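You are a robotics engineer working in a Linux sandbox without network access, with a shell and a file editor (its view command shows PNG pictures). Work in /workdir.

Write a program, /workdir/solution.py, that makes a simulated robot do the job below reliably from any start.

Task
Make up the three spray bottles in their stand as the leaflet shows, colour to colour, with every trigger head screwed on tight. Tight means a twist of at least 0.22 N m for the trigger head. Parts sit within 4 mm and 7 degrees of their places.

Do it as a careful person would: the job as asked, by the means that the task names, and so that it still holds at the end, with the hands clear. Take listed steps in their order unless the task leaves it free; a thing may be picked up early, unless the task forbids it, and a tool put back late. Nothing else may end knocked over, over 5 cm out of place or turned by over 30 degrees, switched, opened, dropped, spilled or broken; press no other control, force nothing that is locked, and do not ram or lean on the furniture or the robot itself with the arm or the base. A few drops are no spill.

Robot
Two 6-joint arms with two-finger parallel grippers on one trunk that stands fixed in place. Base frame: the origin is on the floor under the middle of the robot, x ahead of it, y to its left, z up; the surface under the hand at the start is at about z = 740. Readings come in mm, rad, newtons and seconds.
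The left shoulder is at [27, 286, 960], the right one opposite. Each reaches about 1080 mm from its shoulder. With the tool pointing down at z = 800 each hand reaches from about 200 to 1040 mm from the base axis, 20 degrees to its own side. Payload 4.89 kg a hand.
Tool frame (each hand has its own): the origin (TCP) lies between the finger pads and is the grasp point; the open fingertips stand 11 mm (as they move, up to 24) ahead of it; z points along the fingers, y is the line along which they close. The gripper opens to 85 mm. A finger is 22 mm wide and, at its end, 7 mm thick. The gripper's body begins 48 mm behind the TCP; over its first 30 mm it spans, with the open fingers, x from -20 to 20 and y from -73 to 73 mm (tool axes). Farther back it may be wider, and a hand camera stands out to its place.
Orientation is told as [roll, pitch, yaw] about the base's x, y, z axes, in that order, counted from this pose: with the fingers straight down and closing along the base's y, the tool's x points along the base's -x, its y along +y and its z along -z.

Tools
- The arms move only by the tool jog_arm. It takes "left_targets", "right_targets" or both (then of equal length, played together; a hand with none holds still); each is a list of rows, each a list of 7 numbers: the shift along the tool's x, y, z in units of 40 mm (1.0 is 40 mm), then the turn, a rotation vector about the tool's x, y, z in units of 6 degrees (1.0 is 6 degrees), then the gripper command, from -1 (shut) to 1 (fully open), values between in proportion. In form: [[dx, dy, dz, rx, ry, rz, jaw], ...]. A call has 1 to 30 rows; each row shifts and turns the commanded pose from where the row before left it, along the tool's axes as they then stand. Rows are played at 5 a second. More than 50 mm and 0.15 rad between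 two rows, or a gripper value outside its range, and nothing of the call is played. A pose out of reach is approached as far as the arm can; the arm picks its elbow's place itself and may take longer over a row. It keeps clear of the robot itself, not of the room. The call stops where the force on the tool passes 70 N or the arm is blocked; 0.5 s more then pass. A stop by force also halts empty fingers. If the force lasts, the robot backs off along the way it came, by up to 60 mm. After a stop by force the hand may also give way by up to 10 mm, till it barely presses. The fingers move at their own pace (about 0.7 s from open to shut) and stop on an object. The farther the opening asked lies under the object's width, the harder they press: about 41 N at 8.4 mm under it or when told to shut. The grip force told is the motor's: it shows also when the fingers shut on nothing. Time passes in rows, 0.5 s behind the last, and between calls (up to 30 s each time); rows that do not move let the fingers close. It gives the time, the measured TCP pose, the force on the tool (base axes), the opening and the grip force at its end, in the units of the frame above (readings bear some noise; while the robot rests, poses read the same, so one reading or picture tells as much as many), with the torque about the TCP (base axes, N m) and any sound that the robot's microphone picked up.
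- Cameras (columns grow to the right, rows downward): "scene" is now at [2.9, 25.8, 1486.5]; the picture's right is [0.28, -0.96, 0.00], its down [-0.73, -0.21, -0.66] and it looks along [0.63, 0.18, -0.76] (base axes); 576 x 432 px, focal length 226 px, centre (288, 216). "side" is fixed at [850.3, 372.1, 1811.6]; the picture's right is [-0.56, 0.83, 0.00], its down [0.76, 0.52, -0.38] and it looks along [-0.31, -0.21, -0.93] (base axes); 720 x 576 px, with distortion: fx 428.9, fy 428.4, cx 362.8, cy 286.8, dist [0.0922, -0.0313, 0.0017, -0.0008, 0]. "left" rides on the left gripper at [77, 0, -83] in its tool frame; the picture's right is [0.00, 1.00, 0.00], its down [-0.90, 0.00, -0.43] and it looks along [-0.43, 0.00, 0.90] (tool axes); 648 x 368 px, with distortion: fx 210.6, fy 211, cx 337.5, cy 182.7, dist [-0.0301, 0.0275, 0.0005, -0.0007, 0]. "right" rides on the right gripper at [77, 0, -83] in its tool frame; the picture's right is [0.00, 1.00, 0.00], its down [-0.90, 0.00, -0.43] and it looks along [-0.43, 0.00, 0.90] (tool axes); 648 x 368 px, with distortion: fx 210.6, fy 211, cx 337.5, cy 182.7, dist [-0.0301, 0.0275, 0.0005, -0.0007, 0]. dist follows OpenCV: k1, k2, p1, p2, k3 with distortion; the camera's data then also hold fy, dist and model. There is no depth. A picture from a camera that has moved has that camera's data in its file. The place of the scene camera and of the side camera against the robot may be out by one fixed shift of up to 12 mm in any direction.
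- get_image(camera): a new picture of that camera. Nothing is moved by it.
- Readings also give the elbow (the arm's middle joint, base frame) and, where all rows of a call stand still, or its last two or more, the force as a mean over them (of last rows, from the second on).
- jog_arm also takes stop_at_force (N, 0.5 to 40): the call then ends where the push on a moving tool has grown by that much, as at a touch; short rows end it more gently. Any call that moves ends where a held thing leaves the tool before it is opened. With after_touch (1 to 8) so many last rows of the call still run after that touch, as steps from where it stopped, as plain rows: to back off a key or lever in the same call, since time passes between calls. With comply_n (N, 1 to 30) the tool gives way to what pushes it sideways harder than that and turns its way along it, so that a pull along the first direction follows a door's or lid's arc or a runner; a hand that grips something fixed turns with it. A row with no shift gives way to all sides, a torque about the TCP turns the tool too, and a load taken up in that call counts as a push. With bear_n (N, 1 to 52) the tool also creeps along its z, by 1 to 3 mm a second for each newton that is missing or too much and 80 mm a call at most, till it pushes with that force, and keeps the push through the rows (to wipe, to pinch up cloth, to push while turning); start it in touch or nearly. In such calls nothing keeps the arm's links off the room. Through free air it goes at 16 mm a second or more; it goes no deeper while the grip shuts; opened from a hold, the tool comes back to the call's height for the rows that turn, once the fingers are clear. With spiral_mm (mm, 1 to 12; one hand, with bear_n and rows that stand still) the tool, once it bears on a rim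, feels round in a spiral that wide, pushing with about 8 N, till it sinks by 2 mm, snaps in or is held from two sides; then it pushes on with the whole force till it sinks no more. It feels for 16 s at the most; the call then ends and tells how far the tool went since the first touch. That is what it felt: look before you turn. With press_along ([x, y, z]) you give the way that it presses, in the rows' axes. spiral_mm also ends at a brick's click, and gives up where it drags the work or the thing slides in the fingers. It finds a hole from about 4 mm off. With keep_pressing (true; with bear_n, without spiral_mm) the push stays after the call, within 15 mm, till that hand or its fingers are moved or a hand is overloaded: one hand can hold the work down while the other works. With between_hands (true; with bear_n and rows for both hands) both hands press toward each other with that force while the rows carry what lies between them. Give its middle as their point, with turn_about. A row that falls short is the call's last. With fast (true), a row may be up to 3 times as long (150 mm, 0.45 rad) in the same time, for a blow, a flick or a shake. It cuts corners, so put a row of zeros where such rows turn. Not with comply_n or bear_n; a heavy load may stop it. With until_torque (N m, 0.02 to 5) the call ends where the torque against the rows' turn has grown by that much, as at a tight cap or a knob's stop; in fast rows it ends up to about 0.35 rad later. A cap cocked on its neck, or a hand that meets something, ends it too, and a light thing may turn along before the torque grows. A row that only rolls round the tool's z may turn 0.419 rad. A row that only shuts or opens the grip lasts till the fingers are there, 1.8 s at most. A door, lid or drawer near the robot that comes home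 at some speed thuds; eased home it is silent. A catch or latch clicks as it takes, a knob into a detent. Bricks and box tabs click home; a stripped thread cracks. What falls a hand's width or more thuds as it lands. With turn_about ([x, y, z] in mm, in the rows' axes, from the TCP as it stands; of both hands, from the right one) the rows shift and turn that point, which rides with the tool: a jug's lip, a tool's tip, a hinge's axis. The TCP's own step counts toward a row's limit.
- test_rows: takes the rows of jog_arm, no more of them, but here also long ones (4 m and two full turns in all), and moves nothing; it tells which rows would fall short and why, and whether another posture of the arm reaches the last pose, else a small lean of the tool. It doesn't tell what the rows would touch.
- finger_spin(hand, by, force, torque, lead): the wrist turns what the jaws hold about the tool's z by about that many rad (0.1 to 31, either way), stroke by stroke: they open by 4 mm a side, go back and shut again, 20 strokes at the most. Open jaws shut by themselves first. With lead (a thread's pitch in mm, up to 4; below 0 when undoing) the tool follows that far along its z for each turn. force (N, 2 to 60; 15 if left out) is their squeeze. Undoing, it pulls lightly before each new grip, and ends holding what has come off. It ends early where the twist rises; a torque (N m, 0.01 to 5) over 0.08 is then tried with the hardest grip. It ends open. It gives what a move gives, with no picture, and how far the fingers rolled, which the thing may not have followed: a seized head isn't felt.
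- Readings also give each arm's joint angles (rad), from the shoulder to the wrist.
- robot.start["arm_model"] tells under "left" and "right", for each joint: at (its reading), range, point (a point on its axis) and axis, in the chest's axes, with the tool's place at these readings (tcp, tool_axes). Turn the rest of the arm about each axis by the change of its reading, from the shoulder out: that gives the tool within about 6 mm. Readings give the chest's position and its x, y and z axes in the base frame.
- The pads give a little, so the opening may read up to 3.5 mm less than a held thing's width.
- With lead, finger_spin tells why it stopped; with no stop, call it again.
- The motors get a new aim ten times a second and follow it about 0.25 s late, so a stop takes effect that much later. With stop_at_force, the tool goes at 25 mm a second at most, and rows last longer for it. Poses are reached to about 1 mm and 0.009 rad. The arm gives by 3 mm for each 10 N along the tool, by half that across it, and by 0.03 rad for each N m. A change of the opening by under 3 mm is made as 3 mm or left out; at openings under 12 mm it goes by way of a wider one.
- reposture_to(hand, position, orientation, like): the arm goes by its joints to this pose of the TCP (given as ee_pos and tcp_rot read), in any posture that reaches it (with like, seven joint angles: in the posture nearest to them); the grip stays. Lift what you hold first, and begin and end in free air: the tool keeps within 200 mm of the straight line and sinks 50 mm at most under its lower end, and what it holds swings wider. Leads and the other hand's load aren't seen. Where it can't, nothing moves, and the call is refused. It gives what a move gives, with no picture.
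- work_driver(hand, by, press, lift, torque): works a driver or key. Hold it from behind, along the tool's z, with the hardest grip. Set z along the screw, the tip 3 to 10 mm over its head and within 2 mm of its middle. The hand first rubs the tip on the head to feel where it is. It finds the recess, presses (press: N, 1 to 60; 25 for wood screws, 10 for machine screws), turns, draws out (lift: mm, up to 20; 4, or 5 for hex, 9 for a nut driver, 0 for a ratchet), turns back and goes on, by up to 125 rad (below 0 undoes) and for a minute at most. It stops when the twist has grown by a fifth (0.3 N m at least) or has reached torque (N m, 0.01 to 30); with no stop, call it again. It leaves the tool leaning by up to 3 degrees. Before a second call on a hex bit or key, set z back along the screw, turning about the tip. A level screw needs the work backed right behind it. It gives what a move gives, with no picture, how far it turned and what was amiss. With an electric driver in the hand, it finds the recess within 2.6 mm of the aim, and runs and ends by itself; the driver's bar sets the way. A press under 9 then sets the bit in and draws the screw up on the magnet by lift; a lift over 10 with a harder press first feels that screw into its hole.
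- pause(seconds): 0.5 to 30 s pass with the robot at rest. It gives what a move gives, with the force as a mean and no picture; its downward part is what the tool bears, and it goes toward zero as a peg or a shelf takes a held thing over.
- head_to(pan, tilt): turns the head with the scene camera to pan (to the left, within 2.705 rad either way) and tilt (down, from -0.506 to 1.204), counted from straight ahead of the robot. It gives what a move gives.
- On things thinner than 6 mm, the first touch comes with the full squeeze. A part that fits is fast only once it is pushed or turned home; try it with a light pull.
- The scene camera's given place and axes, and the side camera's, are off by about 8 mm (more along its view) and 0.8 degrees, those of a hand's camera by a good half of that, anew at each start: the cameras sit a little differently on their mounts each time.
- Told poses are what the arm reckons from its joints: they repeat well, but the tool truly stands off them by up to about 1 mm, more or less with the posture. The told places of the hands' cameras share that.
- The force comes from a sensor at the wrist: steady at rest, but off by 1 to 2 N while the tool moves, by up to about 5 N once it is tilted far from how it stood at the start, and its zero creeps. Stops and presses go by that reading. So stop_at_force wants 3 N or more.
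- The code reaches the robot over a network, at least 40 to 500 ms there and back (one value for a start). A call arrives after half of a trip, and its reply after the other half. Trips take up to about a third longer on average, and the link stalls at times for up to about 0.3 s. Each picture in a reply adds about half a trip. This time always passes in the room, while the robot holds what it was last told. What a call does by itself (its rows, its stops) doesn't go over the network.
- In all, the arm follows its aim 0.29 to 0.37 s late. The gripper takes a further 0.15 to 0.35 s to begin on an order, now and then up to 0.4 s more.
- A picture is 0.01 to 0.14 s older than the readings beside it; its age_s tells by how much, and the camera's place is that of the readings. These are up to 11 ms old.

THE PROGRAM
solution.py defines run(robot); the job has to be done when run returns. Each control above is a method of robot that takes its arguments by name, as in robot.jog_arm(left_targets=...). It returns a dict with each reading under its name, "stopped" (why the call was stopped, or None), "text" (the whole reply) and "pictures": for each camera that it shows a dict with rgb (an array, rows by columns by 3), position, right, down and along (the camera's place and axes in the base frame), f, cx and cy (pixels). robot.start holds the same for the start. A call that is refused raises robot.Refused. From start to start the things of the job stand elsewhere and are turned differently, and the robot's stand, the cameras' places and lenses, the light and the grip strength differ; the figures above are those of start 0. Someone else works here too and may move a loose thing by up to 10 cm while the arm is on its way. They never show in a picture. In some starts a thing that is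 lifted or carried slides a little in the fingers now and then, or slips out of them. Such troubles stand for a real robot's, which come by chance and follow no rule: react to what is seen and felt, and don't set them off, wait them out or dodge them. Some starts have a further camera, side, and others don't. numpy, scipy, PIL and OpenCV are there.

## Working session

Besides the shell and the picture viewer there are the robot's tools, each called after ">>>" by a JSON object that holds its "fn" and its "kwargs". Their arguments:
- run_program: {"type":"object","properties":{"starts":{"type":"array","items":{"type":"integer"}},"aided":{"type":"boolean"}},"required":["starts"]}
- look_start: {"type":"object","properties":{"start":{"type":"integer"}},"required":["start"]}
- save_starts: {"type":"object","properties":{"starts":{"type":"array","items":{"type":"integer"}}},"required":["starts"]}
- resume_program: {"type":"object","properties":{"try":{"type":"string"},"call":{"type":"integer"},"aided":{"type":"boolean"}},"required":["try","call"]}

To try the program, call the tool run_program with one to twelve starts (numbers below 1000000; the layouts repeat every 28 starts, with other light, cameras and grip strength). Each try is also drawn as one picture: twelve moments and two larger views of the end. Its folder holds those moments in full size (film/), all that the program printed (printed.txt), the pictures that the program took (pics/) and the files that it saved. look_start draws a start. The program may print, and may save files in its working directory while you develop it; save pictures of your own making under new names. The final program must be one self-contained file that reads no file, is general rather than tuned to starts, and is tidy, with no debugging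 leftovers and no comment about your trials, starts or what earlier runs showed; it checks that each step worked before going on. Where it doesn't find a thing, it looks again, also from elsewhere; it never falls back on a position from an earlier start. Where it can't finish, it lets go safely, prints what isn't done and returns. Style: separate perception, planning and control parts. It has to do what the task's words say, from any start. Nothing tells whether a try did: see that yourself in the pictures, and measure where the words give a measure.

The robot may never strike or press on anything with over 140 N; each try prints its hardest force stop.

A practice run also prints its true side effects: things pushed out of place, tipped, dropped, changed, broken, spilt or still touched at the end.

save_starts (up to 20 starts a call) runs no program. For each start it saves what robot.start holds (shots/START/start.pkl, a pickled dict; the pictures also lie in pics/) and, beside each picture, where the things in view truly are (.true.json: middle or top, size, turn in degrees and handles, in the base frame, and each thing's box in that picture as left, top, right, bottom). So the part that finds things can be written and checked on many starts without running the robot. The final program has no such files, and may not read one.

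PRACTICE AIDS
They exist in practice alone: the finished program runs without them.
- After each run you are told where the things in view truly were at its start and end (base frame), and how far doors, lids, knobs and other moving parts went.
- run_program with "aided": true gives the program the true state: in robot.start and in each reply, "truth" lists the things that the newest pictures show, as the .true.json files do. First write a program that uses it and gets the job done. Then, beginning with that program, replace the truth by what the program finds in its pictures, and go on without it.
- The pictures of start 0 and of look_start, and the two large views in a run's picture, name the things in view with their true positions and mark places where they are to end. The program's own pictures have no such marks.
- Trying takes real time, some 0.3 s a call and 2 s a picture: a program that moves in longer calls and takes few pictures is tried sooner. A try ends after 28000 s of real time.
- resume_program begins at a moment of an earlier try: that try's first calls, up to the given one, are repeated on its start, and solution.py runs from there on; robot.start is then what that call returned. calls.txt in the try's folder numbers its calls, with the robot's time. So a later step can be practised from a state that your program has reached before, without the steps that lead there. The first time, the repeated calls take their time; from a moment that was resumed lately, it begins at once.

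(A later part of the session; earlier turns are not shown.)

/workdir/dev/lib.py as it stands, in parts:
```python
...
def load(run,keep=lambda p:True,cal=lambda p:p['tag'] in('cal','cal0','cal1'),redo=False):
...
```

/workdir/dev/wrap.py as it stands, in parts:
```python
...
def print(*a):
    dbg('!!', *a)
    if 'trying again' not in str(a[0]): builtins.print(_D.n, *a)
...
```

View /workdir/dev/ends047.png

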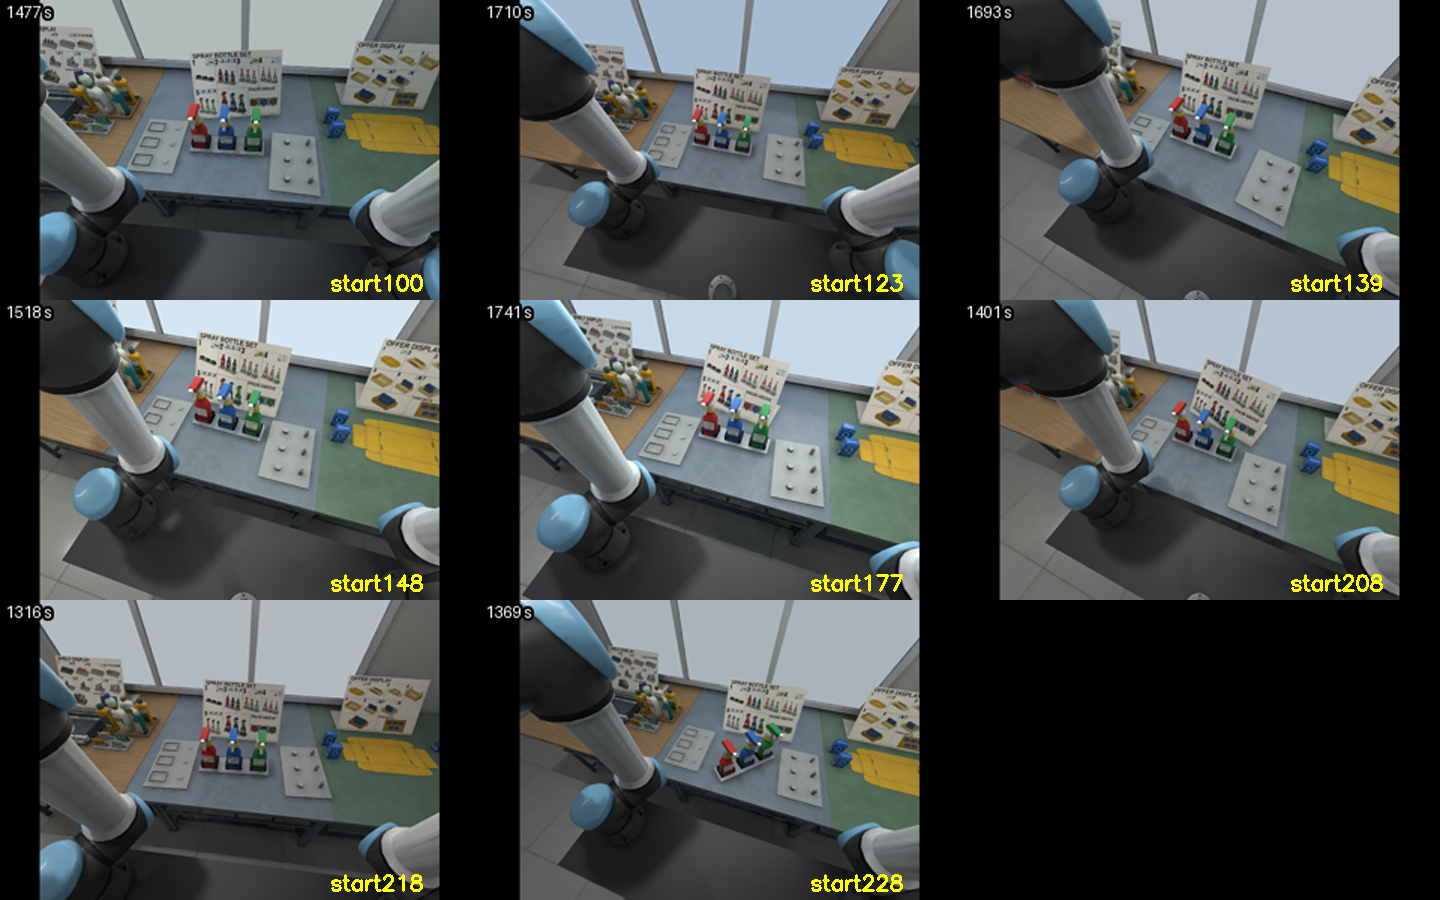

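View /workdir/runs/047_start139/film.png

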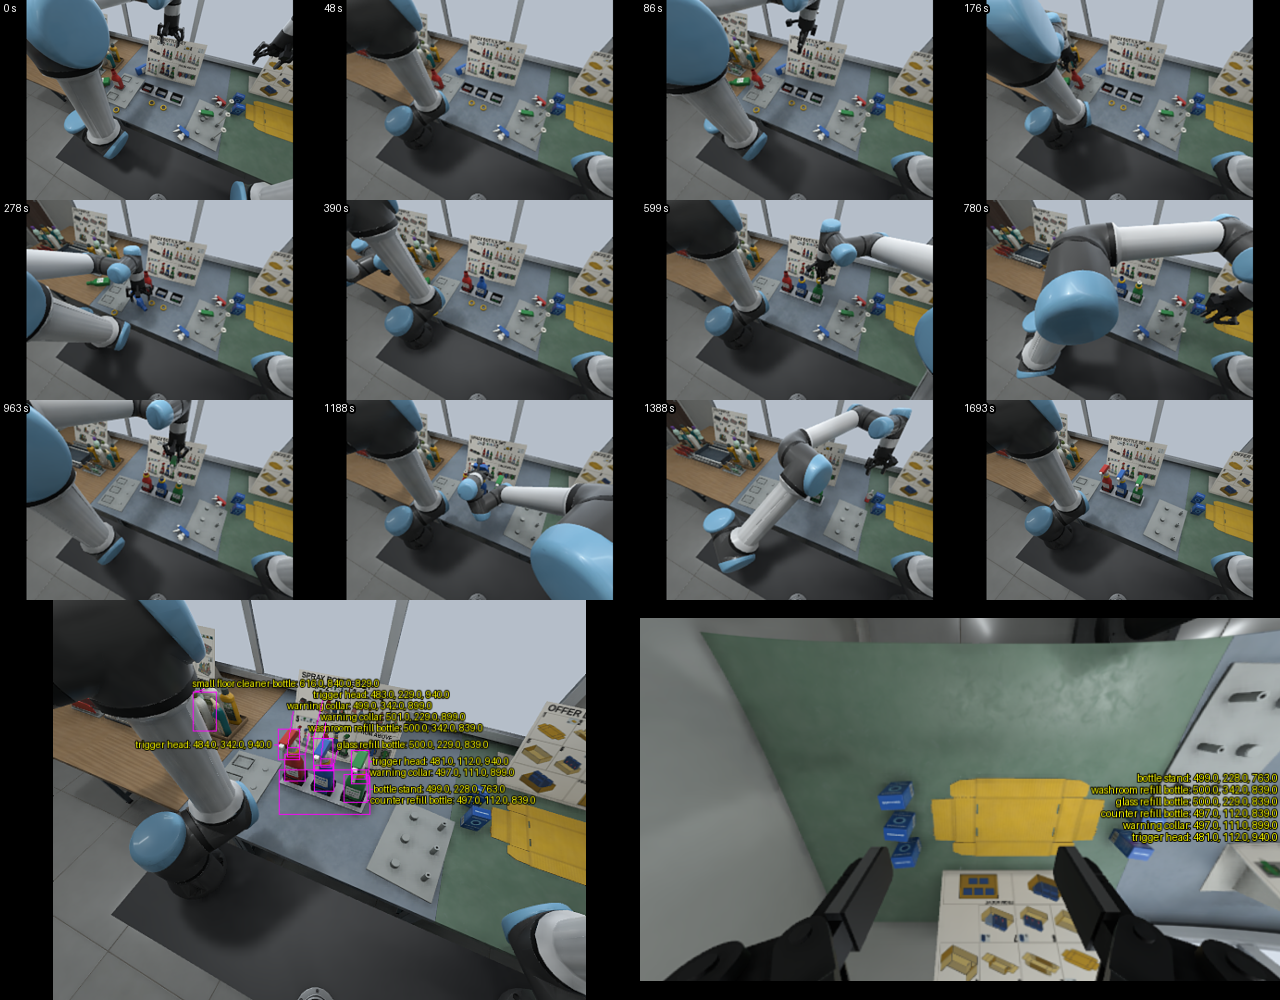

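>>> {"fn": "run_program", "kwargs": {"starts": [305,313,334,342,382,394,433,468], "aided": false}}

```text
start 305: the program ran to its end; ended at 792 s after 466 calls; force stops 0; side effects: spray bottle1 on the floor; picture: runs/048_start305/film.png
truly, at the start (base frame, mm): bottle stand middle [631.0, 265.0, 763.0], turned 109.0 degrees; washroom refill bottle middle [624.0, 519.0, 834.0], turned -74.0 degrees; warning collar middle [426.0, 634.0, 751.0], turned 147.0 degrees; dip tube middle [466.0, -98.0, 835.0], turned -94.0 degrees; glass refill bottle middle [834.0, 612.0, 762.0], turned -100.0 degrees; warning collar middle [662.0, 680.0, 750.0], turned 31.0 degrees; dip tube middle [561.0, -105.0, 835.0], turned -94.0 degrees; counter refill bottle middle [466.0, 302.0, 826.0], turned 32.0 degrees; warning collar middle [522.0, 707.0, 745.0], turned -72.0 degrees; dip tube middle [656.0, -112.0, 835.0], turned -94.0 degrees; trigger head middle [471.0, 193.0, 757.0], turned 126.0 degrees; trigger head middle [393.0, -17.0, 758.0], turned 176.0 degrees; trigger head middle [569.0, 1.0, 782.0], turned 176.0 degrees; spray leaflet middle [865.0, 220.0, 873.0], turned -92.0 degrees; cistern block box middle [710.0, -235.0, 781.0], turned -86.0 degrees; trigger board middle [565.0, -46.0, 764.0], turned -94.0 degrees
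truly, at the end (base frame, mm): bottle stand middle [631.0, 265.0, 763.0], turned 109.0 degrees; washroom refill bottle middle [669.0, 156.0, 839.0], turned -71.0 degrees; warning collar middle [426.0, 634.0, 751.0], turned 147.0 degrees; dip tube middle [466.0, -98.0, 835.0], turned -94.0 degrees; glass refill bottle middle [-70.0, 330.0, 22.0], turned 86.0 degrees; warning collar middle [662.0, 680.0, 750.0], turned 31.0 degrees; dip tube middle [561.0, -105.0, 835.0], turned -94.0 degrees; counter refill bottle middle [593.0, 374.0, 839.0], turned 110.0 degrees; warning collar middle [522.0, 707.0, 745.0], turned -72.0 degrees; dip tube middle [656.0, -112.0, 835.0], turned -94.0 degrees; trigger head middle [471.0, 193.0, 757.0], turned 126.0 degrees; trigger head middle [393.0, -17.0, 758.0], turned 176.0 degrees; trigger head middle [569.0, 1.0, 782.0], turned 176.0 degrees
truly, parts that move: yellow display tray left front ear turns from 90 (shut) to 0 (open) degrees: 0 at the start, 0 to 0 on the way, 0 at the end; yellow display tray front wall turns from 90 (shut) to 0 (open) degrees: 0 at the start, 0 to 0 on the way, 0 at the end; yellow display tray left inner wall turns from 90 (shut) to 0 (open) degrees: 0 at the start, 0 to 0 on the way, 0 at the end; yellow display tray left wall top turns from 90 (shut) to 0 (open) degrees: 0 at the start, 0 to 0 on the way, 0 at the end; yellow display tray left outer wall turns from 90 (shut) to 0 (open) degrees: 0 at the start, 0 to 0 on the way, 0 at the end
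red bottle: it slipped out of the fingers; trying again
blue bottle: it isn't where it was; trying again
Giving up: the blue bottle is nowhere to be seen
Not done: blue bottle, red head, blue head, green head, collar, collar, collar, tube, tube, tube

start 313: the program ran to its end; ended at 1409 s after 797 calls; force stops 0; side effects: none; picture: runs/048_start313/film.png
truly, at the start (base frame, mm): bottle stand middle [509.0, 220.0, 763.0], turned -92.0 degrees; washroom refill bottle middle [435.0, 555.0, 834.0], turned -90.0 degrees; warning collar middle [276.0, 538.0, 751.0], turned -93.0 degrees; dip tube middle [343.0, -193.0, 835.0], turned -89.0 degrees; glass refill bottle middle [571.0, 471.0, 834.0], turned -32.0 degrees; warning collar middle [278.0, 420.0, 751.0], turned -162.0 degrees; dip tube middle [438.0, -190.0, 835.0], turned -89.0 degrees; counter refill bottle middle [364.0, 194.0, 826.0], turned 172.0 degrees; warning collar middle [271.0, 605.0, 750.0], turned -78.0 degrees; dip tube middle [533.0, -188.0, 835.0], turned -89.0 degrees; trigger head middle [633.0, -171.0, 757.0], turned -29.0 degrees; trigger head middle [295.0, -31.0, 762.0], turned 115.0 degrees; trigger head middle [436.0, -84.0, 782.0], turned -179.0 degrees; spray leaflet middle [734.0, 172.0, 873.0], turned -98.0 degrees; cistern block box middle [650.0, -280.0, 781.0], turned -96.0 degrees; cistern block box middle [560.0, -285.0, 781.0], turned -86.0 degrees
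truly, at the end (base frame, mm): bottle stand middle [509.0, 220.0, 763.0], turned -92.0 degrees; washroom refill bottle middle [514.0, 334.0, 839.0], turned -93.0 degrees; warning collar middle [505.0, 104.0, 899.0], turned -85.0 degrees; dip tube middle [514.0, 335.0, 854.0], turned -37.0 degrees; glass refill bottle middle [509.0, 220.0, 839.0], turned -93.0 degrees; warning collar middle [514.0, 334.0, 899.0], turned -94.0 degrees; dip tube middle [505.0, 104.0, 854.0], turned -68.0 degrees; counter refill bottle middle [504.0, 104.0, 839.0], turned 87.0 degrees; warning collar middle [508.0, 220.0, 899.0], turned -170.0 degrees; dip tube middle [509.0, 220.0, 854.0], turned -43.0 degrees; trigger head middle [498.0, 335.0, 940.0], turned -92.0 degrees; trigger head middle [492.0, 221.0, 940.0], turned -93.0 degrees; trigger head middle [488.0, 105.0, 940.0], turned -92.0 degrees; bleach ticket middle [486.0, 822.0, 771.0], turned -90.0 degrees; toilet cleaner ticket middle [534.0, 822.0, 771.0], turned -90.0 degrees; small floor cleaner bottle middle [616.0, 840.0, 829.0], turned -100.0 degrees
truly, parts that move: yellow display tray left inner wall turns from 90 (shut) to 0 (open) degrees: 0 at the start, 0 to 0 on the way, 0 at the end; yellow display tray left front ear turns from 90 (shut) to 0 (open) degrees: 0 at the start, 0 to 0 on the way, 0 at the end; yellow display tray right front ear turns from 90 (shut) to 0 (open) degrees: 0 at the start, 0 to 0 on the way, 0 at the end; yellow display tray front wall turns from 90 (shut) to 0 (open) degrees: 0 at the start, 0 to 0 on the way, 0 at the end
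All three bottles are made up.

start 334: the program ran to its end; ended at 1547 s after 843 calls; force stops 0; side effects: none; picture: runs/048_start334/film.png
truly, at the start (base frame, mm): bottle stand middle [415.0, 70.0, 763.0], turned -110.0 degrees; washroom refill bottle middle [435.0, 405.0, 834.0], turned -90.0 degrees; warning collar middle [240.0, 319.0, 745.0], turned -63.0 degrees; dip tube middle [314.0, -319.0, 835.0], turned -96.0 degrees; glass refill bottle middle [758.0, 318.0, 826.0], turned 8.0 degrees; warning collar middle [665.0, 318.0, 745.0], turned -140.0 degrees; dip tube middle [408.0, -328.0, 835.0], turned -96.0 degrees; counter refill bottle middle [391.0, 280.0, 834.0], turned -171.0 degrees; warning collar middle [256.0, 456.0, 745.0], turned 157.0 degrees; dip tube middle [503.0, -337.0, 835.0], turned -96.0 degrees; trigger head middle [517.0, -198.0, 765.0], turned 84.0 degrees; trigger head middle [242.0, -217.0, 759.0], turned -176.0 degrees; trigger head middle [390.0, -248.0, 782.0], turned -166.0 degrees; spray leaflet middle [736.0, 43.0, 873.0], turned -87.0 degrees; cistern block box middle [560.0, -435.0, 781.0], turned -86.0 degrees; yellow display tray left front ear middle [511.0, -589.0, 741.0], turned to 0.0 degrees (shut 90.0, open 0.0)
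truly, at the end (base frame, mm): bottle stand middle [415.0, 70.0, 763.0], turned -110.0 degrees; washroom refill bottle middle [453.0, 178.0, 839.0], turned -111.0 degrees; warning collar middle [453.0, 178.0, 899.0], turned -82.0 degrees; dip tube middle [453.0, 178.0, 854.0], turned -43.0 degrees; glass refill bottle middle [414.0, 70.0, 839.0], turned -110.0 degrees; warning collar middle [376.0, -38.0, 899.0], turned -177.0 degrees; dip tube middle [415.0, 70.0, 854.0], turned -51.0 degrees; counter refill bottle middle [376.0, -38.0, 839.0], turned 70.0 degrees; warning collar middle [414.0, 70.0, 899.0], turned 172.0 degrees; dip tube middle [376.0, -39.0, 854.0], turned -48.0 degrees; trigger head middle [438.0, 184.0, 940.0], turned -110.0 degrees; trigger head middle [399.0, 75.0, 940.0], turned -110.0 degrees; trigger head middle [360.0, -33.0, 940.0], turned -109.0 degrees; bathroom cleaner ticket middle [486.0, 768.0, 771.0], turned -90.0 degrees; bleach ticket middle [486.0, 672.0, 771.0], turned -90.0 degrees; small bathroom cleaner bottle middle [616.0, 778.0, 829.0], turned 96.0 degrees
truly, parts that move: yellow display tray left front ear turns from 90 (shut) to 0 (open) degrees: 0 at the start, 0 to 0 on the way, 0 at the end; yellow display tray left wall top turns from 90 (shut) to 0 (open) degrees: 0 at the start, 0 to 0 on the way, 0 at the end; yellow display tray front wall turns from 90 (shut) to 0 (open) degrees: 0 at the start, 0 to 0 on the way, 0 at the end; yellow display tray left inner wall turns from 90 (shut) to 0 (open) degrees: 0 at the start, 0 to 0 on the way, 0 at the end
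collar: it slipped out of the fingers; trying again
red head: the hand met something; trying again
All three bottles are made up.

start 342: the program ran to its end; ended at 1345 s after 781 calls; force stops 0; side effects: none; picture: runs/048_start342/film.png
truly, at the start (base frame, mm): bottle stand middle [541.0, 118.0, 763.0], turned 100.0 degrees; washroom refill bottle middle [485.0, 455.0, 834.0], turned -90.0 degrees; warning collar middle [407.0, 197.0, 745.0], turned 175.0 degrees; dip tube middle [379.0, -272.0, 835.0], turned -94.0 degrees; glass refill bottle middle [808.0, 482.0, 826.0], turned -159.0 degrees; warning collar middle [429.0, 538.0, 745.0], turned 104.0 degrees; dip tube middle [474.0, -279.0, 835.0], turned -94.0 degrees; counter refill bottle middle [316.0, 265.0, 826.0], turned -79.0 degrees; warning collar middle [525.0, 536.0, 745.0], turned -43.0 degrees; dip tube middle [569.0, -286.0, 835.0], turned -94.0 degrees; trigger head middle [301.0, 19.0, 757.0], turned 163.0 degrees; trigger head middle [673.0, -258.0, 757.0], turned 116.0 degrees; trigger head middle [482.0, -173.0, 782.0], turned 176.0 degrees; cistern block box middle [610.0, -385.0, 781.0], turned -86.0 degrees; spray leaflet middle [779.0, 159.0, 873.0], turned -97.0 degrees; cistern block box middle [700.0, -380.0, 781.0], turned -96.0 degrees
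truly, at the end (base frame, mm): bottle stand middle [541.0, 118.0, 763.0], turned 100.0 degrees; washroom refill bottle middle [560.0, 5.0, 839.0], turned -81.0 degrees; warning collar middle [560.0, 6.0, 899.0], turned 157.0 degrees; dip tube middle [560.0, 5.0, 854.0], turned -71.0 degrees; glass refill bottle middle [540.0, 119.0, 839.0], turned 100.0 degrees; warning collar middle [521.0, 231.0, 899.0], turned 62.0 degrees; dip tube middle [522.0, 232.0, 854.0], turned -55.0 degrees; counter refill bottle middle [522.0, 232.0, 839.0], turned -81.0 degrees; warning collar middle [540.0, 119.0, 899.0], turned -82.0 degrees; dip tube middle [540.0, 118.0, 854.0], turned -61.0 degrees; trigger head middle [576.0, 8.0, 940.0], turned 100.0 degrees; trigger head middle [557.0, 121.0, 940.0], turned 100.0 degrees; trigger head middle [538.0, 234.0, 940.0], turned 100.0 degrees; bleach ticket middle [536.0, 722.0, 771.0], turned -90.0 degrees; bathroom cleaner ticket middle [536.0, 818.0, 771.0], turned -90.0 degrees; toilet cleaner ticket middle [584.0, 722.0, 771.0], turned -90.0 degrees
truly, parts that move: yellow display tray left wall top turns from 90 (shut) to 0 (open) degrees: 0 at the start, 0 to 0 on the way, 0 at the end; yellow display tray left inner wall turns from 90 (shut) to 0 (open) degrees: 0 at the start, 0 to 0 on the way, 0 at the end; yellow display tray front wall turns from 90 (shut) to 0 (open) degrees: 0 at the start, 0 to 0 on the way, 0 at the end
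All three bottles are made up.

start 382: the program ran to its end; ended at 1451 s after 878 calls; force stops 0; side effects: none; picture: runs/048_start382/film.png
truly, at the start (base frame, mm): bottle stand middle [484.0, 121.0, 763.0], turned -97.0 degrees; washroom refill bottle middle [435.0, 455.0, 834.0], turned -90.0 degrees; warning collar middle [264.0, 558.0, 745.0], turned -47.0 degrees; dip tube middle [325.0, -249.0, 835.0], turned -91.0 degrees; glass refill bottle middle [300.0, 242.0, 826.0], turned 144.0 degrees; warning collar middle [273.0, 469.0, 751.0], turned -81.0 degrees; dip tube middle [420.0, -250.0, 835.0], turned -91.0 degrees; counter refill bottle middle [277.0, 136.0, 826.0], turned 51.0 degrees; warning collar middle [303.0, 386.0, 753.0], turned 23.0 degrees; dip tube middle [515.0, -251.0, 835.0], turned -91.0 degrees; trigger head middle [400.0, -326.0, 760.0], turned -31.0 degrees; trigger head middle [317.0, -98.0, 764.0], turned -22.0 degrees; trigger head middle [466.0, -202.0, 765.0], turned -180.0 degrees; spray leaflet middle [758.0, 118.0, 873.0], turned -83.0 degrees; cistern block box middle [650.0, -380.0, 781.0], turned -96.0 degrees; cistern block box middle [560.0, -385.0, 781.0], turned -86.0 degrees
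truly, at the end (base frame, mm): bottle stand middle [484.0, 121.0, 763.0], turned -97.0 degrees; washroom refill bottle middle [499.0, 235.0, 839.0], turned -98.0 degrees; warning collar middle [484.0, 122.0, 899.0], turned -126.0 degrees; dip tube middle [499.0, 236.0, 854.0], turned -44.0 degrees; glass refill bottle middle [484.0, 121.0, 839.0], turned 82.0 degrees; warning collar middle [469.0, 7.0, 899.0], turned -67.0 degrees; dip tube middle [484.0, 121.0, 854.0], turned -54.0 degrees; counter refill bottle middle [469.0, 7.0, 839.0], turned 82.0 degrees; warning collar middle [500.0, 235.0, 899.0], turned -15.0 degrees; dip tube middle [468.0, 7.0, 854.0], turned -70.0 degrees; trigger head middle [483.0, 237.0, 940.0], turned -98.0 degrees; trigger head middle [467.0, 123.0, 940.0], turned -98.0 degrees; trigger head middle [452.0, 9.0, 940.0], turned -97.0 degrees; bleach ticket middle [486.0, 722.0, 771.0], turned -90.0 degrees; bathroom cleaner ticket middle [486.0, 818.0, 771.0], turned -90.0 degrees; small floor cleaner bottle middle [616.0, 740.0, 829.0], turned -100.0 degrees
truly, parts that move: yellow display tray left inner wall turns from 90 (shut) to 0 (open) degrees: 0 at the start, 0 to 0 on the way, 0 at the end; yellow display tray front wall turns from 90 (shut) to 0 (open) degrees: 0 at the start, 0 to 0 on the way, 0 at the end; yellow display tray right front ear turns from 90 (shut) to 0 (open) degrees: 0 at the start, 0 to 0 on the way, 0 at the end; yellow display tray left front ear turns from 90 (shut) to 0 (open) degrees: 0 at the start, 0 to 0 on the way, 0 at the end
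green head: the hand met something; trying again
All three bottles are made up.

start 394: the program ran to its end; ended at 1600 s after 808 calls; force stops 0; side effects: none; picture: runs/048_start394/film.png
truly, at the start (base frame, mm): bottle stand middle [448.0, 60.0, 763.0], turned -92.0 degrees; washroom refill bottle middle [435.0, 405.0, 834.0], turned -90.0 degrees; warning collar middle [255.0, 171.0, 745.0], turned 74.0 degrees; dip tube middle [322.0, -315.0, 835.0], turned -86.0 degrees; glass refill bottle middle [564.0, 263.0, 834.0], turned -89.0 degrees; warning collar middle [331.0, 135.0, 745.0], turned 170.0 degrees; dip tube middle [417.0, -307.0, 835.0], turned -86.0 degrees; counter refill bottle middle [390.0, 633.0, 762.0], turned -162.0 degrees; warning collar middle [332.0, 201.0, 745.0], turned 168.0 degrees; dip tube middle [511.0, -300.0, 835.0], turned -86.0 degrees; trigger head middle [583.0, -337.0, 762.0], turned -83.0 degrees; trigger head middle [240.0, -249.0, 760.0], turned -176.0 degrees; trigger head middle [451.0, -223.0, 782.0], turned 3.0 degrees; cistern block box middle [560.0, -435.0, 781.0], turned -86.0 degrees; cistern block box middle [650.0, -430.0, 781.0], turned -96.0 degrees; yellow display tray left front ear middle [511.0, -589.0, 741.0], turned to 0.0 degrees (shut 90.0, open 0.0)
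truly, at the end (base frame, mm): bottle stand middle [448.0, 60.0, 763.0], turned -92.0 degrees; washroom refill bottle middle [451.0, 175.0, 839.0], turned -93.0 degrees; warning collar middle [444.0, -56.0, 899.0], turned 50.0 degrees; dip tube middle [452.0, 175.0, 854.0], turned -47.0 degrees; glass refill bottle middle [448.0, 59.0, 839.0], turned -92.0 degrees; warning collar middle [447.0, 60.0, 899.0], turned 156.0 degrees; dip tube middle [448.0, 60.0, 854.0], turned -37.0 degrees; counter refill bottle middle [444.0, -55.0, 839.0], turned -89.0 degrees; warning collar middle [451.0, 175.0, 899.0], turned 154.0 degrees; dip tube middle [444.0, -55.0, 854.0], turned -47.0 degrees; trigger head middle [434.0, 175.0, 940.0], turned -91.0 degrees; trigger head middle [431.0, 60.0, 940.0], turned -92.0 degrees; trigger head middle [428.0, -54.0, 940.0], turned -94.0 degrees; bathroom cleaner ticket middle [486.0, 768.0, 771.0], turned -90.0 degrees; bleach ticket middle [486.0, 672.0, 771.0], turned -90.0 degrees; small bathroom cleaner bottle middle [616.0, 778.0, 829.0], turned 96.0 degrees
truly, parts that move: yellow display tray left front ear turns from 90 (shut) to 0 (open) degrees: 0 at the start, 0 to 0 on the way, 0 at the end; yellow display tray front wall turns from 90 (shut) to 0 (open) degrees: 0 at the start, 0 to 0 on the way, 0 at the end
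All three bottles are made up.

start 433: the program ran to its end; ended at 1469 s after 773 calls; force stops 0; side effects: none; picture: runs/048_start433/film.png
truly, at the start (base frame, mm): bottle stand middle [448.0, 158.0, 763.0], turned -89.0 degrees; washroom refill bottle middle [422.0, 505.0, 834.0], turned -84.0 degrees; warning collar middle [325.0, 34.0, 745.0], turned 113.0 degrees; dip tube middle [335.0, -211.0, 835.0], turned -87.0 degrees; glass refill bottle middle [627.0, 520.0, 826.0], turned 78.0 degrees; warning collar middle [552.0, 352.0, 750.0], turned -32.0 degrees; dip tube middle [430.0, -205.0, 835.0], turned -87.0 degrees; counter refill bottle middle [310.0, 224.0, 826.0], turned 117.0 degrees; warning collar middle [313.0, 566.0, 750.0], turned 156.0 degrees; dip tube middle [525.0, -200.0, 835.0], turned -87.0 degrees; trigger head middle [351.0, -293.0, 757.0], turned 93.0 degrees; trigger head middle [272.0, -125.0, 762.0], turned 28.0 degrees; trigger head middle [424.0, -99.0, 782.0], turned -177.0 degrees; cistern block box middle [650.0, -330.0, 781.0], turned -96.0 degrees; cistern block box middle [560.0, -335.0, 781.0], turned -86.0 degrees; yellow display tray left inner wall middle [605.0, -431.0, 741.0], turned to 0.0 degrees (shut 90.0, open 0.0)
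truly, at the end (base frame, mm): bottle stand middle [448.0, 158.0, 763.0], turned -90.0 degrees; washroom refill bottle middle [447.0, 273.0, 839.0], turned -90.0 degrees; warning collar middle [450.0, 43.0, 899.0], turned 101.0 degrees; dip tube middle [449.0, 44.0, 854.0], turned -55.0 degrees; glass refill bottle middle [448.0, 158.0, 839.0], turned 89.0 degrees; warning collar middle [447.0, 158.0, 899.0], turned -35.0 degrees; dip tube middle [448.0, 158.0, 854.0], turned -86.0 degrees; counter refill bottle middle [449.0, 44.0, 839.0], turned 91.0 degrees; warning collar middle [448.0, 273.0, 899.0], turned 81.0 degrees; dip tube middle [448.0, 273.0, 854.0], turned -46.0 degrees; trigger head middle [431.0, 272.0, 940.0], turned -89.0 degrees; trigger head middle [431.0, 157.0, 940.0], turned -88.0 degrees; trigger head middle [433.0, 44.0, 940.0], turned -90.0 degrees; bleach ticket middle [486.0, 772.0, 771.0], turned -90.0 degrees; small floor cleaner bottle middle [616.0, 790.0, 829.0], turned -100.0 degrees; bathroom cleaner ticket middle [486.0, 868.0, 771.0], turned -90.0 degrees
truly, parts that move: yellow display tray left inner wall turns from 90 (shut) to 0 (open) degrees: 0 at the start, 0 to 0 on the way, 0 at the end; yellow display tray left front ear turns from 90 (shut) to 0 (open) degrees: 0 at the start, 0 to 0 on the way, 0 at the end; yellow display tray front wall turns from 90 (shut) to 0 (open) degrees: 0 at the start, 0 to 0 on the way, 0 at the end; yellow display tray right front ear turns from 90 (shut) to 0 (open) degrees: 0 at the start, 0 to 0 on the way, 0 at the end
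All three bottles are made up.

start 468: the program ran to its end; ended at 1421 s after 849 calls; force stops 0; side effects: none; picture: runs/048_start468/film.png
truly, at the start (base frame, mm): bottle stand middle [525.0, 264.0, 763.0], turned -82.0 degrees; washroom refill bottle middle [479.0, 602.0, 834.0], turned -91.0 degrees; warning collar middle [342.0, 332.0, 745.0], turned 154.0 degrees; dip tube middle [390.0, -100.0, 835.0], turned -90.0 degrees; glass refill bottle middle [788.0, 643.0, 762.0], turned -152.0 degrees; warning collar middle [560.0, 685.0, 745.0], turned 177.0 degrees; dip tube middle [485.0, -100.0, 835.0], turned -90.0 degrees; counter refill bottle middle [496.0, 784.0, 762.0], turned -178.0 degrees; warning collar middle [382.0, 247.0, 745.0], turned -157.0 degrees; dip tube middle [580.0, -100.0, 835.0], turned -90.0 degrees; trigger head middle [443.0, -166.0, 761.0], turned -101.0 degrees; trigger head middle [387.0, 118.0, 757.0], turned 15.0 degrees; trigger head middle [485.0, 6.0, 782.0], turned 180.0 degrees; cistern block box middle [610.0, -235.0, 781.0], turned -86.0 degrees; cistern block box middle [700.0, -230.0, 781.0], turned -96.0 degrees; yellow display tray left inner wall middle [655.0, -331.0, 741.0], turned to 0.0 degrees (shut 90.0, open 0.0)
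truly, at the end (base frame, mm): bottle stand middle [525.0, 264.0, 763.0], turned -82.0 degrees; washroom refill bottle middle [511.0, 377.0, 839.0], turned -83.0 degrees; warning collar middle [539.0, 149.0, 899.0], turned 141.0 degrees; dip tube middle [510.0, 378.0, 854.0], turned -35.0 degrees; glass refill bottle middle [526.0, 264.0, 839.0], turned 97.0 degrees; warning collar middle [526.0, 263.0, 899.0], turned 124.0 degrees; dip tube middle [526.0, 264.0, 854.0], turned -54.0 degrees; counter refill bottle middle [539.0, 149.0, 839.0], turned 96.0 degrees; warning collar middle [511.0, 377.0, 899.0], turned -143.0 degrees; dip tube middle [540.0, 149.0, 854.0], turned -59.0 degrees; trigger head middle [494.0, 375.0, 940.0], turned -83.0 degrees; trigger head middle [509.0, 262.0, 940.0], turned -82.0 degrees; trigger head middle [523.0, 147.0, 940.0], turned -82.0 degrees; bleach ticket middle [536.0, 872.0, 771.0], turned -90.0 degrees; cistern block box middle [560.0, -825.0, 781.0], turned -87.0 degrees; toilet cleaner ticket middle [584.0, 872.0, 771.0], turned -90.0 degrees
truly, parts that move: yellow display tray left inner wall turns from 90 (shut) to 0 (open) degrees: 0 at the start, 0 to 0 on the way, 0 at the end; yellow display tray left front ear turns from 90 (shut) to 0 (open) degrees: 0 at the start, 0 to 0 on the way, 0 at the end; yellow display tray left wall top turns from 90 (shut) to 0 (open) degrees: 0 at the start, 0 to 0 on the way, 0 at the end; yellow display tray right front ear turns from 90 (shut) to 0 (open) degrees: 0 at the start, 0 to 0 on the way, 0 at the end; yellow display tray right outer wall turns from 90 (shut) to 0 (open) degrees: 0 at the start, 0 to 0 on the way, 0 at the end; yellow display tray back wall turns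 from 90 (shut) to 0 (open) degrees: 0 at the start, 0 to 0 on the way, 0 at the end
All three bottles are made up.
```

View /workdir/runs/048_start305/film.png

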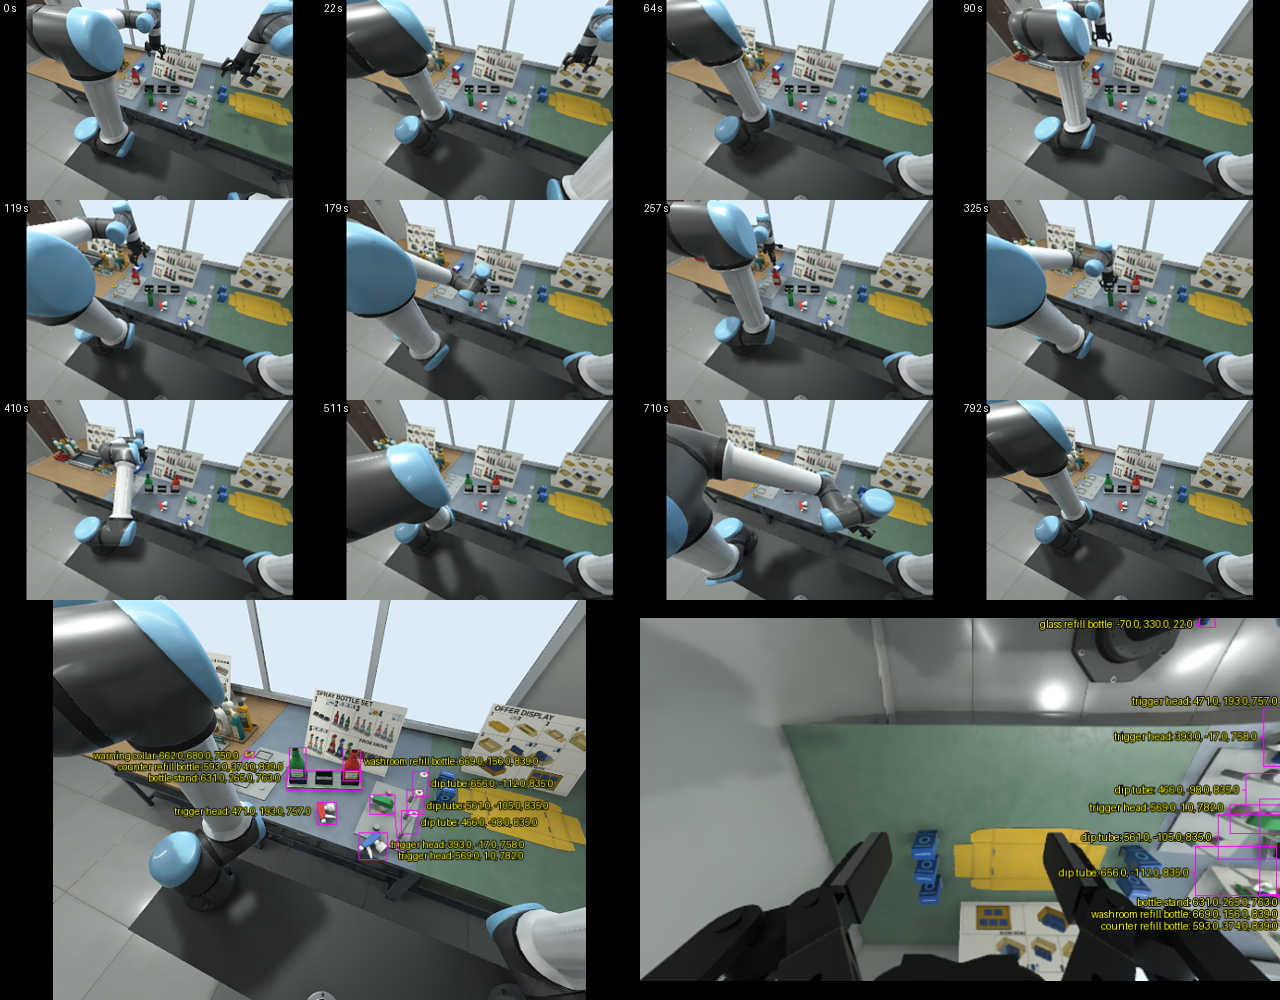

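```bash
cd /workdir/runs/048_start305; ls; ls film; python - <<'E'
import glob,json,os
fs=sorted((f for f in glob.glob('pics/*.json') if not os.path.basename(f).startswith('000_') and 'true' not in f),key=lambda f:int(os.path.basename(f).split('_')[0]))
ns=[l.split()[:2] for l in open('calls.txt') if 'get_image' in l]
print(len(fs),len(ns)); print(json.load(open(fs[0])).keys())
for f,n in list(zip(fs,ns))[51:135]:
    j=json.load(open(f)); print(n[0],n[1],os.path.basename(f)[:-5],[round(x) for x in j['position']],end=' | ')
E
```

```text
calls.txt
film
film.png
pics
printed.txt
solution.py
00_0s.png
01_22s.png
02_64s.png
03_90s.png
04_119s.png
05_179s.png
06_257s.png
07_325s.png
08_410s.png
09_511s.png
10_710s.png
11_792s.png
178 178
dict_keys(['position', 'right', 'down', 'along', 'f', 'cx', 'cy', 'fy', 'dist', 'model', 'age_s'])
109 166.1 129_left [787, 351, 1005] | 111 167.9 131_left [806, 319, 1006] | 113 169.6 134_left [818, 348, 984] | 116 175.8 137_left [423, 231, 982] | 118 177.6 139_left [436, 258, 997] | 120 179.3 142_left [410, 264, 969] | 123 184.5 145_left [615, 520, 1112] | 125 186.2 147_left [615, 555, 1112] | 127 188.1 149_left [583, 537, 1107] | 132 198.9 155_left [680, 467, 1074] | 135 205.9 159_left [679, 466, 1028] | 138 211.6 162_left [678, 466, 996] | 148 225.8 173_left [657, 416, 1080] | 150 227.7 175_left [640, 387, 1079] | 152 229.4 178_left [678, 386, 1074] | 155 235.8 181_left [583, 608, 1047] | 157 237.6 183_left [575, 578, 1061] | 159 239.3 185_left [612, 588, 1057] | 162 246.1 189_left [631, 507, 1114] | 164 247.8 191_left [614, 476, 1114] | 166 249.6 193_left [652, 475, 1107] | 171 257.1 199_left [682, 460, 1075] | 174 264.2 202_left [683, 460, 1029] | 177 269.9 205_left [682, 461, 996] | 182 278.9 211_left [671, 89, 1096] | 184 280.8 213_left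 [728, 107, 1070] | 189 292.3 219_left [728, 106, 1082] | 193 298.7 223_left [473, 298, 1107] | 195 300.5 225_left [455, 267, 1106] | 197 302.3 227_left [492, 268, 1102] | 203 318.0 234_left [519, 359, 1070] | 206 325.1 238_left [518, 358, 1021] | 209 330.7 241_left [518, 358, 989] | 215 340.6 247_left [608, 441, 1095] | 217 342.6 250_left [548, 437, 1070] | 222 354.0 255_left [548, 437, 1082] | 226 362.4 260_left [913, 608, 975] | 228 364.2 262_left [947, 607, 976] | 230 366.0 264_left [928, 640, 969] | 236 401.4 271_left [986, 580, 941] | 239 408.4 274_left [985, 581, 892] | 242 414.0 278_left [984, 582, 862] | 248 428.0 284_left [507, 455, 1036] | 256 444.3 293_left [416, 403, 1107] | 258 446.1 295_left [399, 431, 1107] | 260 447.8 297_left [379, 400, 1102] | 263 453.5 300_left [363, 486, 1080] | 265 455.2 302_left [364, 518, 1065] | 267 457.0 304_left [333, 496, 1060] | 270 462.7 308_left [363, 325, 1080] | 272 464.4 310_left [363, 357, 1094] | 274 466.2 312_left [333, 346, 1074] | 277 473.3 315_left [504, 466, 1080] | 279 475.1 317_left [537, 466, 1064] | 281 476.9 319_left [514, 496, 1060] | 284 483.6 322_left [476, 335, 1087] | 286 485.3 325_left [508, 326, 1073] | 288 487.1 327_left [502, 362, 1085] | 291 492.6 330_left [424, 420, 1080] | 293 494.4 332_left [459, 420, 1079] | 295 496.1 334_left [441, 452, 1075] | 298 502.6 337_left [332, 563, 1027] | 300 504.5 339_left [362, 581, 1027] | 302 506.2 341_left [334, 594, 1006] | 306 516.0 346_left [321, 268, 1034] | 308 517.8 348_left [321, 300, 1049] | 310 519.5 350_left [291, 290, 1028] | 313 528.6 353_left [560, 508, 1033] | 315 530.4 355_left [592, 506, 1020] | 317 532.1 357_left [570, 538, 1014] | 320 540.0 361_left [513, 286, 1046] | 322 541.8 363_left [545, 277, 1033] | 324 543.5 365_left [538, 311, 1044] | 327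 550.9 368_left [330, 324, 1080] | 329 552.7 370_left [366, 325, 1079] | 331 554.4 372_left [346, 356, 1075] | 335 563.7 376_left [324, 552, 1080] | 337 565.6 378_left [353, 570, 1079] | 339 567.3 380_left [320, 589, 1074] | 342 576.4 384_left [568, 323, 1080] | 344 578.1 386_left [597, 305, 1080] | 346 579.9 388_left [599, 342, 1074] | 349 587.4 391_left [559, 555, 1079] | 351 589.2 393_left [595, 554, 1080] | 
```

```bash
cd /workdir/runs/048_start305; sed -n 240,258p calls.txt | tr '\n' ';'; python - <<'E'
import cv2,numpy as np
fs=['260','271','274','278','284','293']
ims=[cv2.putText(cv2.imread(f'pics/{f}_left.png'),f,(5,25),0,0.8,(0,255,255),2) for f in fs]
cv2.imwrite('/workdir/dev/blue305.png',np.vstack([np.hstack(ims[i:i+2]) for i in (0,2,4)]))
E
cat pics/278_left.json; cat pics/284_left.json; cat /workdir/dev/wrap.py
```

```text
240 409.9 s jog_arm;241 413.7 s jog_arm;242 414.0 s get_image;243 415.9 s jog_arm;244 418.3 s jog_arm;245 419.2 s test_rows;246 426.2 s jog_arm;247 427.6 s jog_arm;248 428.0 s get_image;249 430.0 s jog_arm;250 434.5 s jog_arm;251 436.1 s jog_arm;252 437.5 s jog_arm;253 439.3 s test_rows;254 442.1 s jog_arm;255 443.9 s jog_arm;256 444.3 s get_image;257 445.7 s jog_arm;258 446.1 s get_image;{"position": [984.4, 581.9, 862.2], "right": [-0.1783, -0.9833, -0.0377], "down": [-0.8945, 0.146, 0.4225], "along": [-0.4099, 0.109, -0.9055], "f": 210.6, "cx": 337.5, "cy": 182.7, "fy": 211.0, "dist": [-0.0301, 0.0275, 0.0005, -0.0007, 0], "model": "radial", "age_s": 0.038}{"position": [507.0, 454.7, 1036.5], "right": [-0.4994, 0.8664, 0.0032], "down": [0.3755, 0.2197, -0.9004], "along": [-0.7808, -0.4485, -0.435], "f": 210.6, "cx": 337.5, "cy": 182.7, "fy": 211.0, "dist": [-0.0301, 0.0275, 0.0005, -0.0007, 0], "model": "radial", "age_s": 0.024}

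# ---- development wrapper (not part of the final program)
import pickle, time, traceback, builtins, os, glob
np.set_printoptions(suppress=True, linewidth=200, precision=2)
_KEY = {'stand': 'bottle stand', 'collar': 'warning collar', 'tube': 'dip tube', 'head': 'trigger head', 'red': 'washroom refill bottle', 'blue': 'glass refill bottle', 'green': 'counter refill bottle'}
class _D: lines = []; log = []; truth = []; t = 0; echo = False; n = 0; pre = []
def dbg(*a):
    s = '%d %.0f ' % (_D.n, _D.t) + ' '.join(str(x) for x in a); _D.lines.append(s)
    if _D.echo: builtins.print(s)
def print(*a):
    dbg('!!', *a)
    if 'trying again' not in str(a[0]): builtins.print(_D.n, *a)
class Rec:
    def __init__(s, robot):
        s.robot, s.start, s.Refused = robot, robot.start, robot.Refused
        _D.log.append(('start', {}, robot.start)); _D.log += _D.pre
    def __getattr__(s, name):
        def call(**kw):
            try: r = getattr(s.robot, name)(**kw)
            except s.Refused as e:
                _D.log.append((name, kw, str(e))); dbg('REFUSED', name, e); raise
            q = dict(r); q['pictures'] = {k: {a: b for a, b in p.items() if a != 'rgb'} for k, p in (r.get('pictures') or {}).items()}
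            _D.log.append((name, kw, q)); _D.t = r.get('t', _D.t); _D.n += 1
            if name == 'get_image': _D.truth = r.get('truth') or []
            if name == 'test_rows' and 'fall short' in r['text']: dbg('test_rows', r['text'][:220].replace('\n', ' '))
            if name == 'jog_arm':
                side = 'left' if 'left_targets' in kw else 'right'; o = {k: v for k, v in kw.items() if 'targets' not in k and k != 'press_along'}
                if r['stopped'] or r.get('heard') or 'spiral_mm' in o:
                    dbg('  jog', side[0], len(kw[side + '_targets']), o, r[side + '_ee_pos'], 'yaw %.1f' % np.degrees(r[side + '_tcp_rot'][2]), 'F', r[side + '_ft_force'], 'Tz', r[side + '_ft_torque'][2], 'o', r[side + '_opening'], (r['stopped'] or '')[:60], r.get('heard') or '')
            return r
        return call
def _err(part, pose):
    T = [t for t in _D.truth if t['name'] == _KEY.get(part.kind, _KEY.get(part.colour))]
    if pose is None: return 'None'
    m = apply(pose, part.shape.middle); s = '%s y%.0f t%.0f' % (m.round(1), yaw_of(pose), tilt_of(pose))
    if T:
        t = min(T, key=lambda t: np.linalg.norm(m - t['centre'])); s += ' err %s (y%.0f t%.0f)' % ((m - t['centre']).round(1), t['yaw'], t['tilt'])
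    return s
def _hook(cls, name, after=None, before=None):
    f = getattr(cls, name)
    def g(*a, **k):
        if before: before(*a, **k)
        r = f(*a, **k)
        try:
            if after: after(r, *a, **k)
        except Exception as e: dbg('hook failed', name, e)
        return r
    setattr(cls, name, g)
_fit = fit; _marks = []
def fit(*a, **k):
    r = _fit(*a, **k); _marks.append(r[1]); return r
_clear = lambda *a, **k: _marks.clear()
_mk = lambda: ' '.join('%.2f' % m for m in (_marks if len(_marks) < 5 else [_marks[0], max(_marks)])) + (' (%d fits)' % len(_marks) if len(_marks) > 4 else '')
_hook(Scene, 'look_closely', lambda r, s, p, t: dbg('close', p.name, r, _mk(), _err(p, p.pose)), _clear)
_hook(Scene, 'still_there', lambda r, s, p, v, e: dbg(' still', r, _mk(), _err(p, p.pose)), _clear)
_hook(Scene, 'sight_seat', lambda r, s, p, v, t: dbg(' seat', p.name, r, _mk(), _err(p, p.pose)), _clear)
_hook(Scene, 'sits', lambda r, s, p, t, v: dbg(' sits', r, _mk(), _err(p, t)), _clear)
_hook(Scene, 'take_in', lambda r, s, *a: dbg('take_in', 'missing', [p.name for p in s.parts if p.pose is None], len(s.clutter)))
_hook(Job, 'read_stand', lambda r, s: dbg('stand', s.pockets, _err(s.scene.stand, s.scene.stand.pose)))
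_hook(Job, 'take', None, lambda s, m, v: dbg('PICK', m.part.name, m.arm.side, 'g%d L%.0f cost %.1f' % (GRIPS[m.part.kind].index(m.grip), 180 - tilt_of(m.grasp), m.cost), '->', m.seat.name if m.seat else m.target[:2, 3].round(), 'SLIDE' * (len(m.lift) > 1)))
_hook(Job, 'put', lambda r, s, m: dbg(' put', 'o %.1f' % m.arm.opening, 'rel target', ((m.arm.pose @ inverse(m.grasp))[:3, 3] - m.target[:3, 3]).round(1)))
_hook(Job, 'find', None, lambda s, p: dbg('FIND', p.name, p.last_seen.round()))
_hook(Job, 'twist', lambda r, s, m, a, *k, **o: dbg('  twist %.1f yaw %.1f turned %.1f Tz %.3f F %s dz %.1f o %.1f' % (a, yaw_of(m.part.pose), m.part.turned, m.arm.twisting, m.arm.load, (m.arm.pose @ inverse(m.grasp))[2, 3] - m.part.pose[2, 3], m.arm.opening)))
_hook(Job, 'screw_on', lambda r, s, m: dbg('SCREWED', m.part.name, 'turned %.1f' % m.part.turned, m.part.done, _err(m.part, m.part.pose)))
_hook(Job, 'set_on_anew', None, lambda s, m, a: dbg(' ANEW %.1f' % a))
def _checkpoint(s, part, seat):
    sc = s.scene; ix = lambda p: None if p is None else sc.parts.index(p)
    parts = [{k: (ix(v) if k == 'seat' else v) for k, v in vars(p).items() if k != 'shape'} for p in sc.parts]
    cams = {k: (a.camera.correction, a.camera.gain, a.camera.mount, a.asked) for k, a in s.arms.items()}
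    pickle.dump((parts, sc.clutter.astype(np.float32), sc.spots, cams, s.planner.shunned, s.pockets, s.working and s.working.side), open('ck_%d.pkl' % _D.n, 'wb'))
    dbg('CK', part.name)
def _restore(s, f):
    sc = s.scene; parts, c, sc.spots, cams, s.planner.shunned, s.pockets, *_, w = pickle.load(open(f, 'rb')); sc.clutter = c.astype(float)
    for p, q in zip(sc.parts, parts): vars(p).update(q); p.seat = None if p.seat is None else sc.parts[p.seat]; p.dropped |= p.troubles > 0; p.troubles = 0
    for k, a in s.arms.items(): a.camera.correction, a.camera.gain, a.camera.mount, a.asked = cams[k]
    s.working = s.arms.get(w)
_hook(Job, 'advance', None, _checkpoint)
_hook(Job, '__init__', lambda r, s, *a: setattr(_D, 'job', s))
_hook(Scene, 'frame_shown', lambda r, s, p, v: dbg(' frame', _mk(), (apply(r, p.pose[:3, 3]) - p.pose[:3, 3]).round(1), 'sight', v[0].pose[:3, 2], 'y', _D.job.held.arm.pose[:3, 1]), _clear)
_held, _rm = held_grasp, read_marks
def held_grasp(part, grasp, views, *a, **k):
    _marks.clear(); r = _held(part, grasp, views, *a, **k)
    dbg(' held', _mk(), 'd %s %s %s' % ((inverse(r) @ grasp)[:3, 3].round(1), rotation_between(r, grasp).round(1), _err(part, _D.job.held.arm.pose @ inverse(r))))
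    _D.log.append(('held', {'n': _D.n, 'kind': part.kind, 'colour': part.colour, 'grasp': grasp, 'tool': _D.job.held.arm.pose, 'seat': _D.job.held.seat and _D.job.held.seat.pose, 'views': [v.pose for v in views], 'a': a}, 'note')); return r
def read_marks(*a):
    r = _rm(*a); dbg('marks', r[1], '%.1f' % r[2]); return r
_run = run
def run(robot):
    t = time.time()
    if robot.start.get('t', 1) > 0.5:
        def off(line):
            name, n = line.split(); return abs(float(open('/workdir/runs/%s/calls.txt' % name).read().split('\n' + n + ' ')[1].split()[0]) - robot.start['t'])
        name, n = min(open('/workdir/dev/resume.txt'), key=off).split(); d = '/workdir/runs/' + name; _D.n = int(n)
        log = pickle.load(open(d + '/log.pkl', 'rb')); robot.start = log[0][2]; _D.pre = log[1:]
        _D.pre = [e for e in log[1:] if not isinstance(e[2], str)][:_D.n]; now = [e[2] for e in _D.pre]; open('base.txt', 'w').write(name); now = next(r for r in now[::-1] if 'left_ee_pos' in r)
        def again(s):
            _restore(s, '%s/ck_%s.pkl' % (d, n))
            for a in s.arms.values(): a.note(now)
        Job.survey, Job.read_stand = again, lambda s: None
    try: _run(Rec(robot))
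    except Exception: print(''.join(l[:130] + '\n' for l in traceback.format_exc().split('\n') if '~' not in l and '^' not in l)[-700:])
    finally:
        builtins.print('calls', _D.n, 'robot s', round(_D.t), 'real s', round(time.time() - t))
        if not _D.echo:
            open('dbg.txt', 'w').write('\n'.join(_D.lines) + '\n'); pickle.dump(_D.log, open('log.pkl', 'wb'))
```

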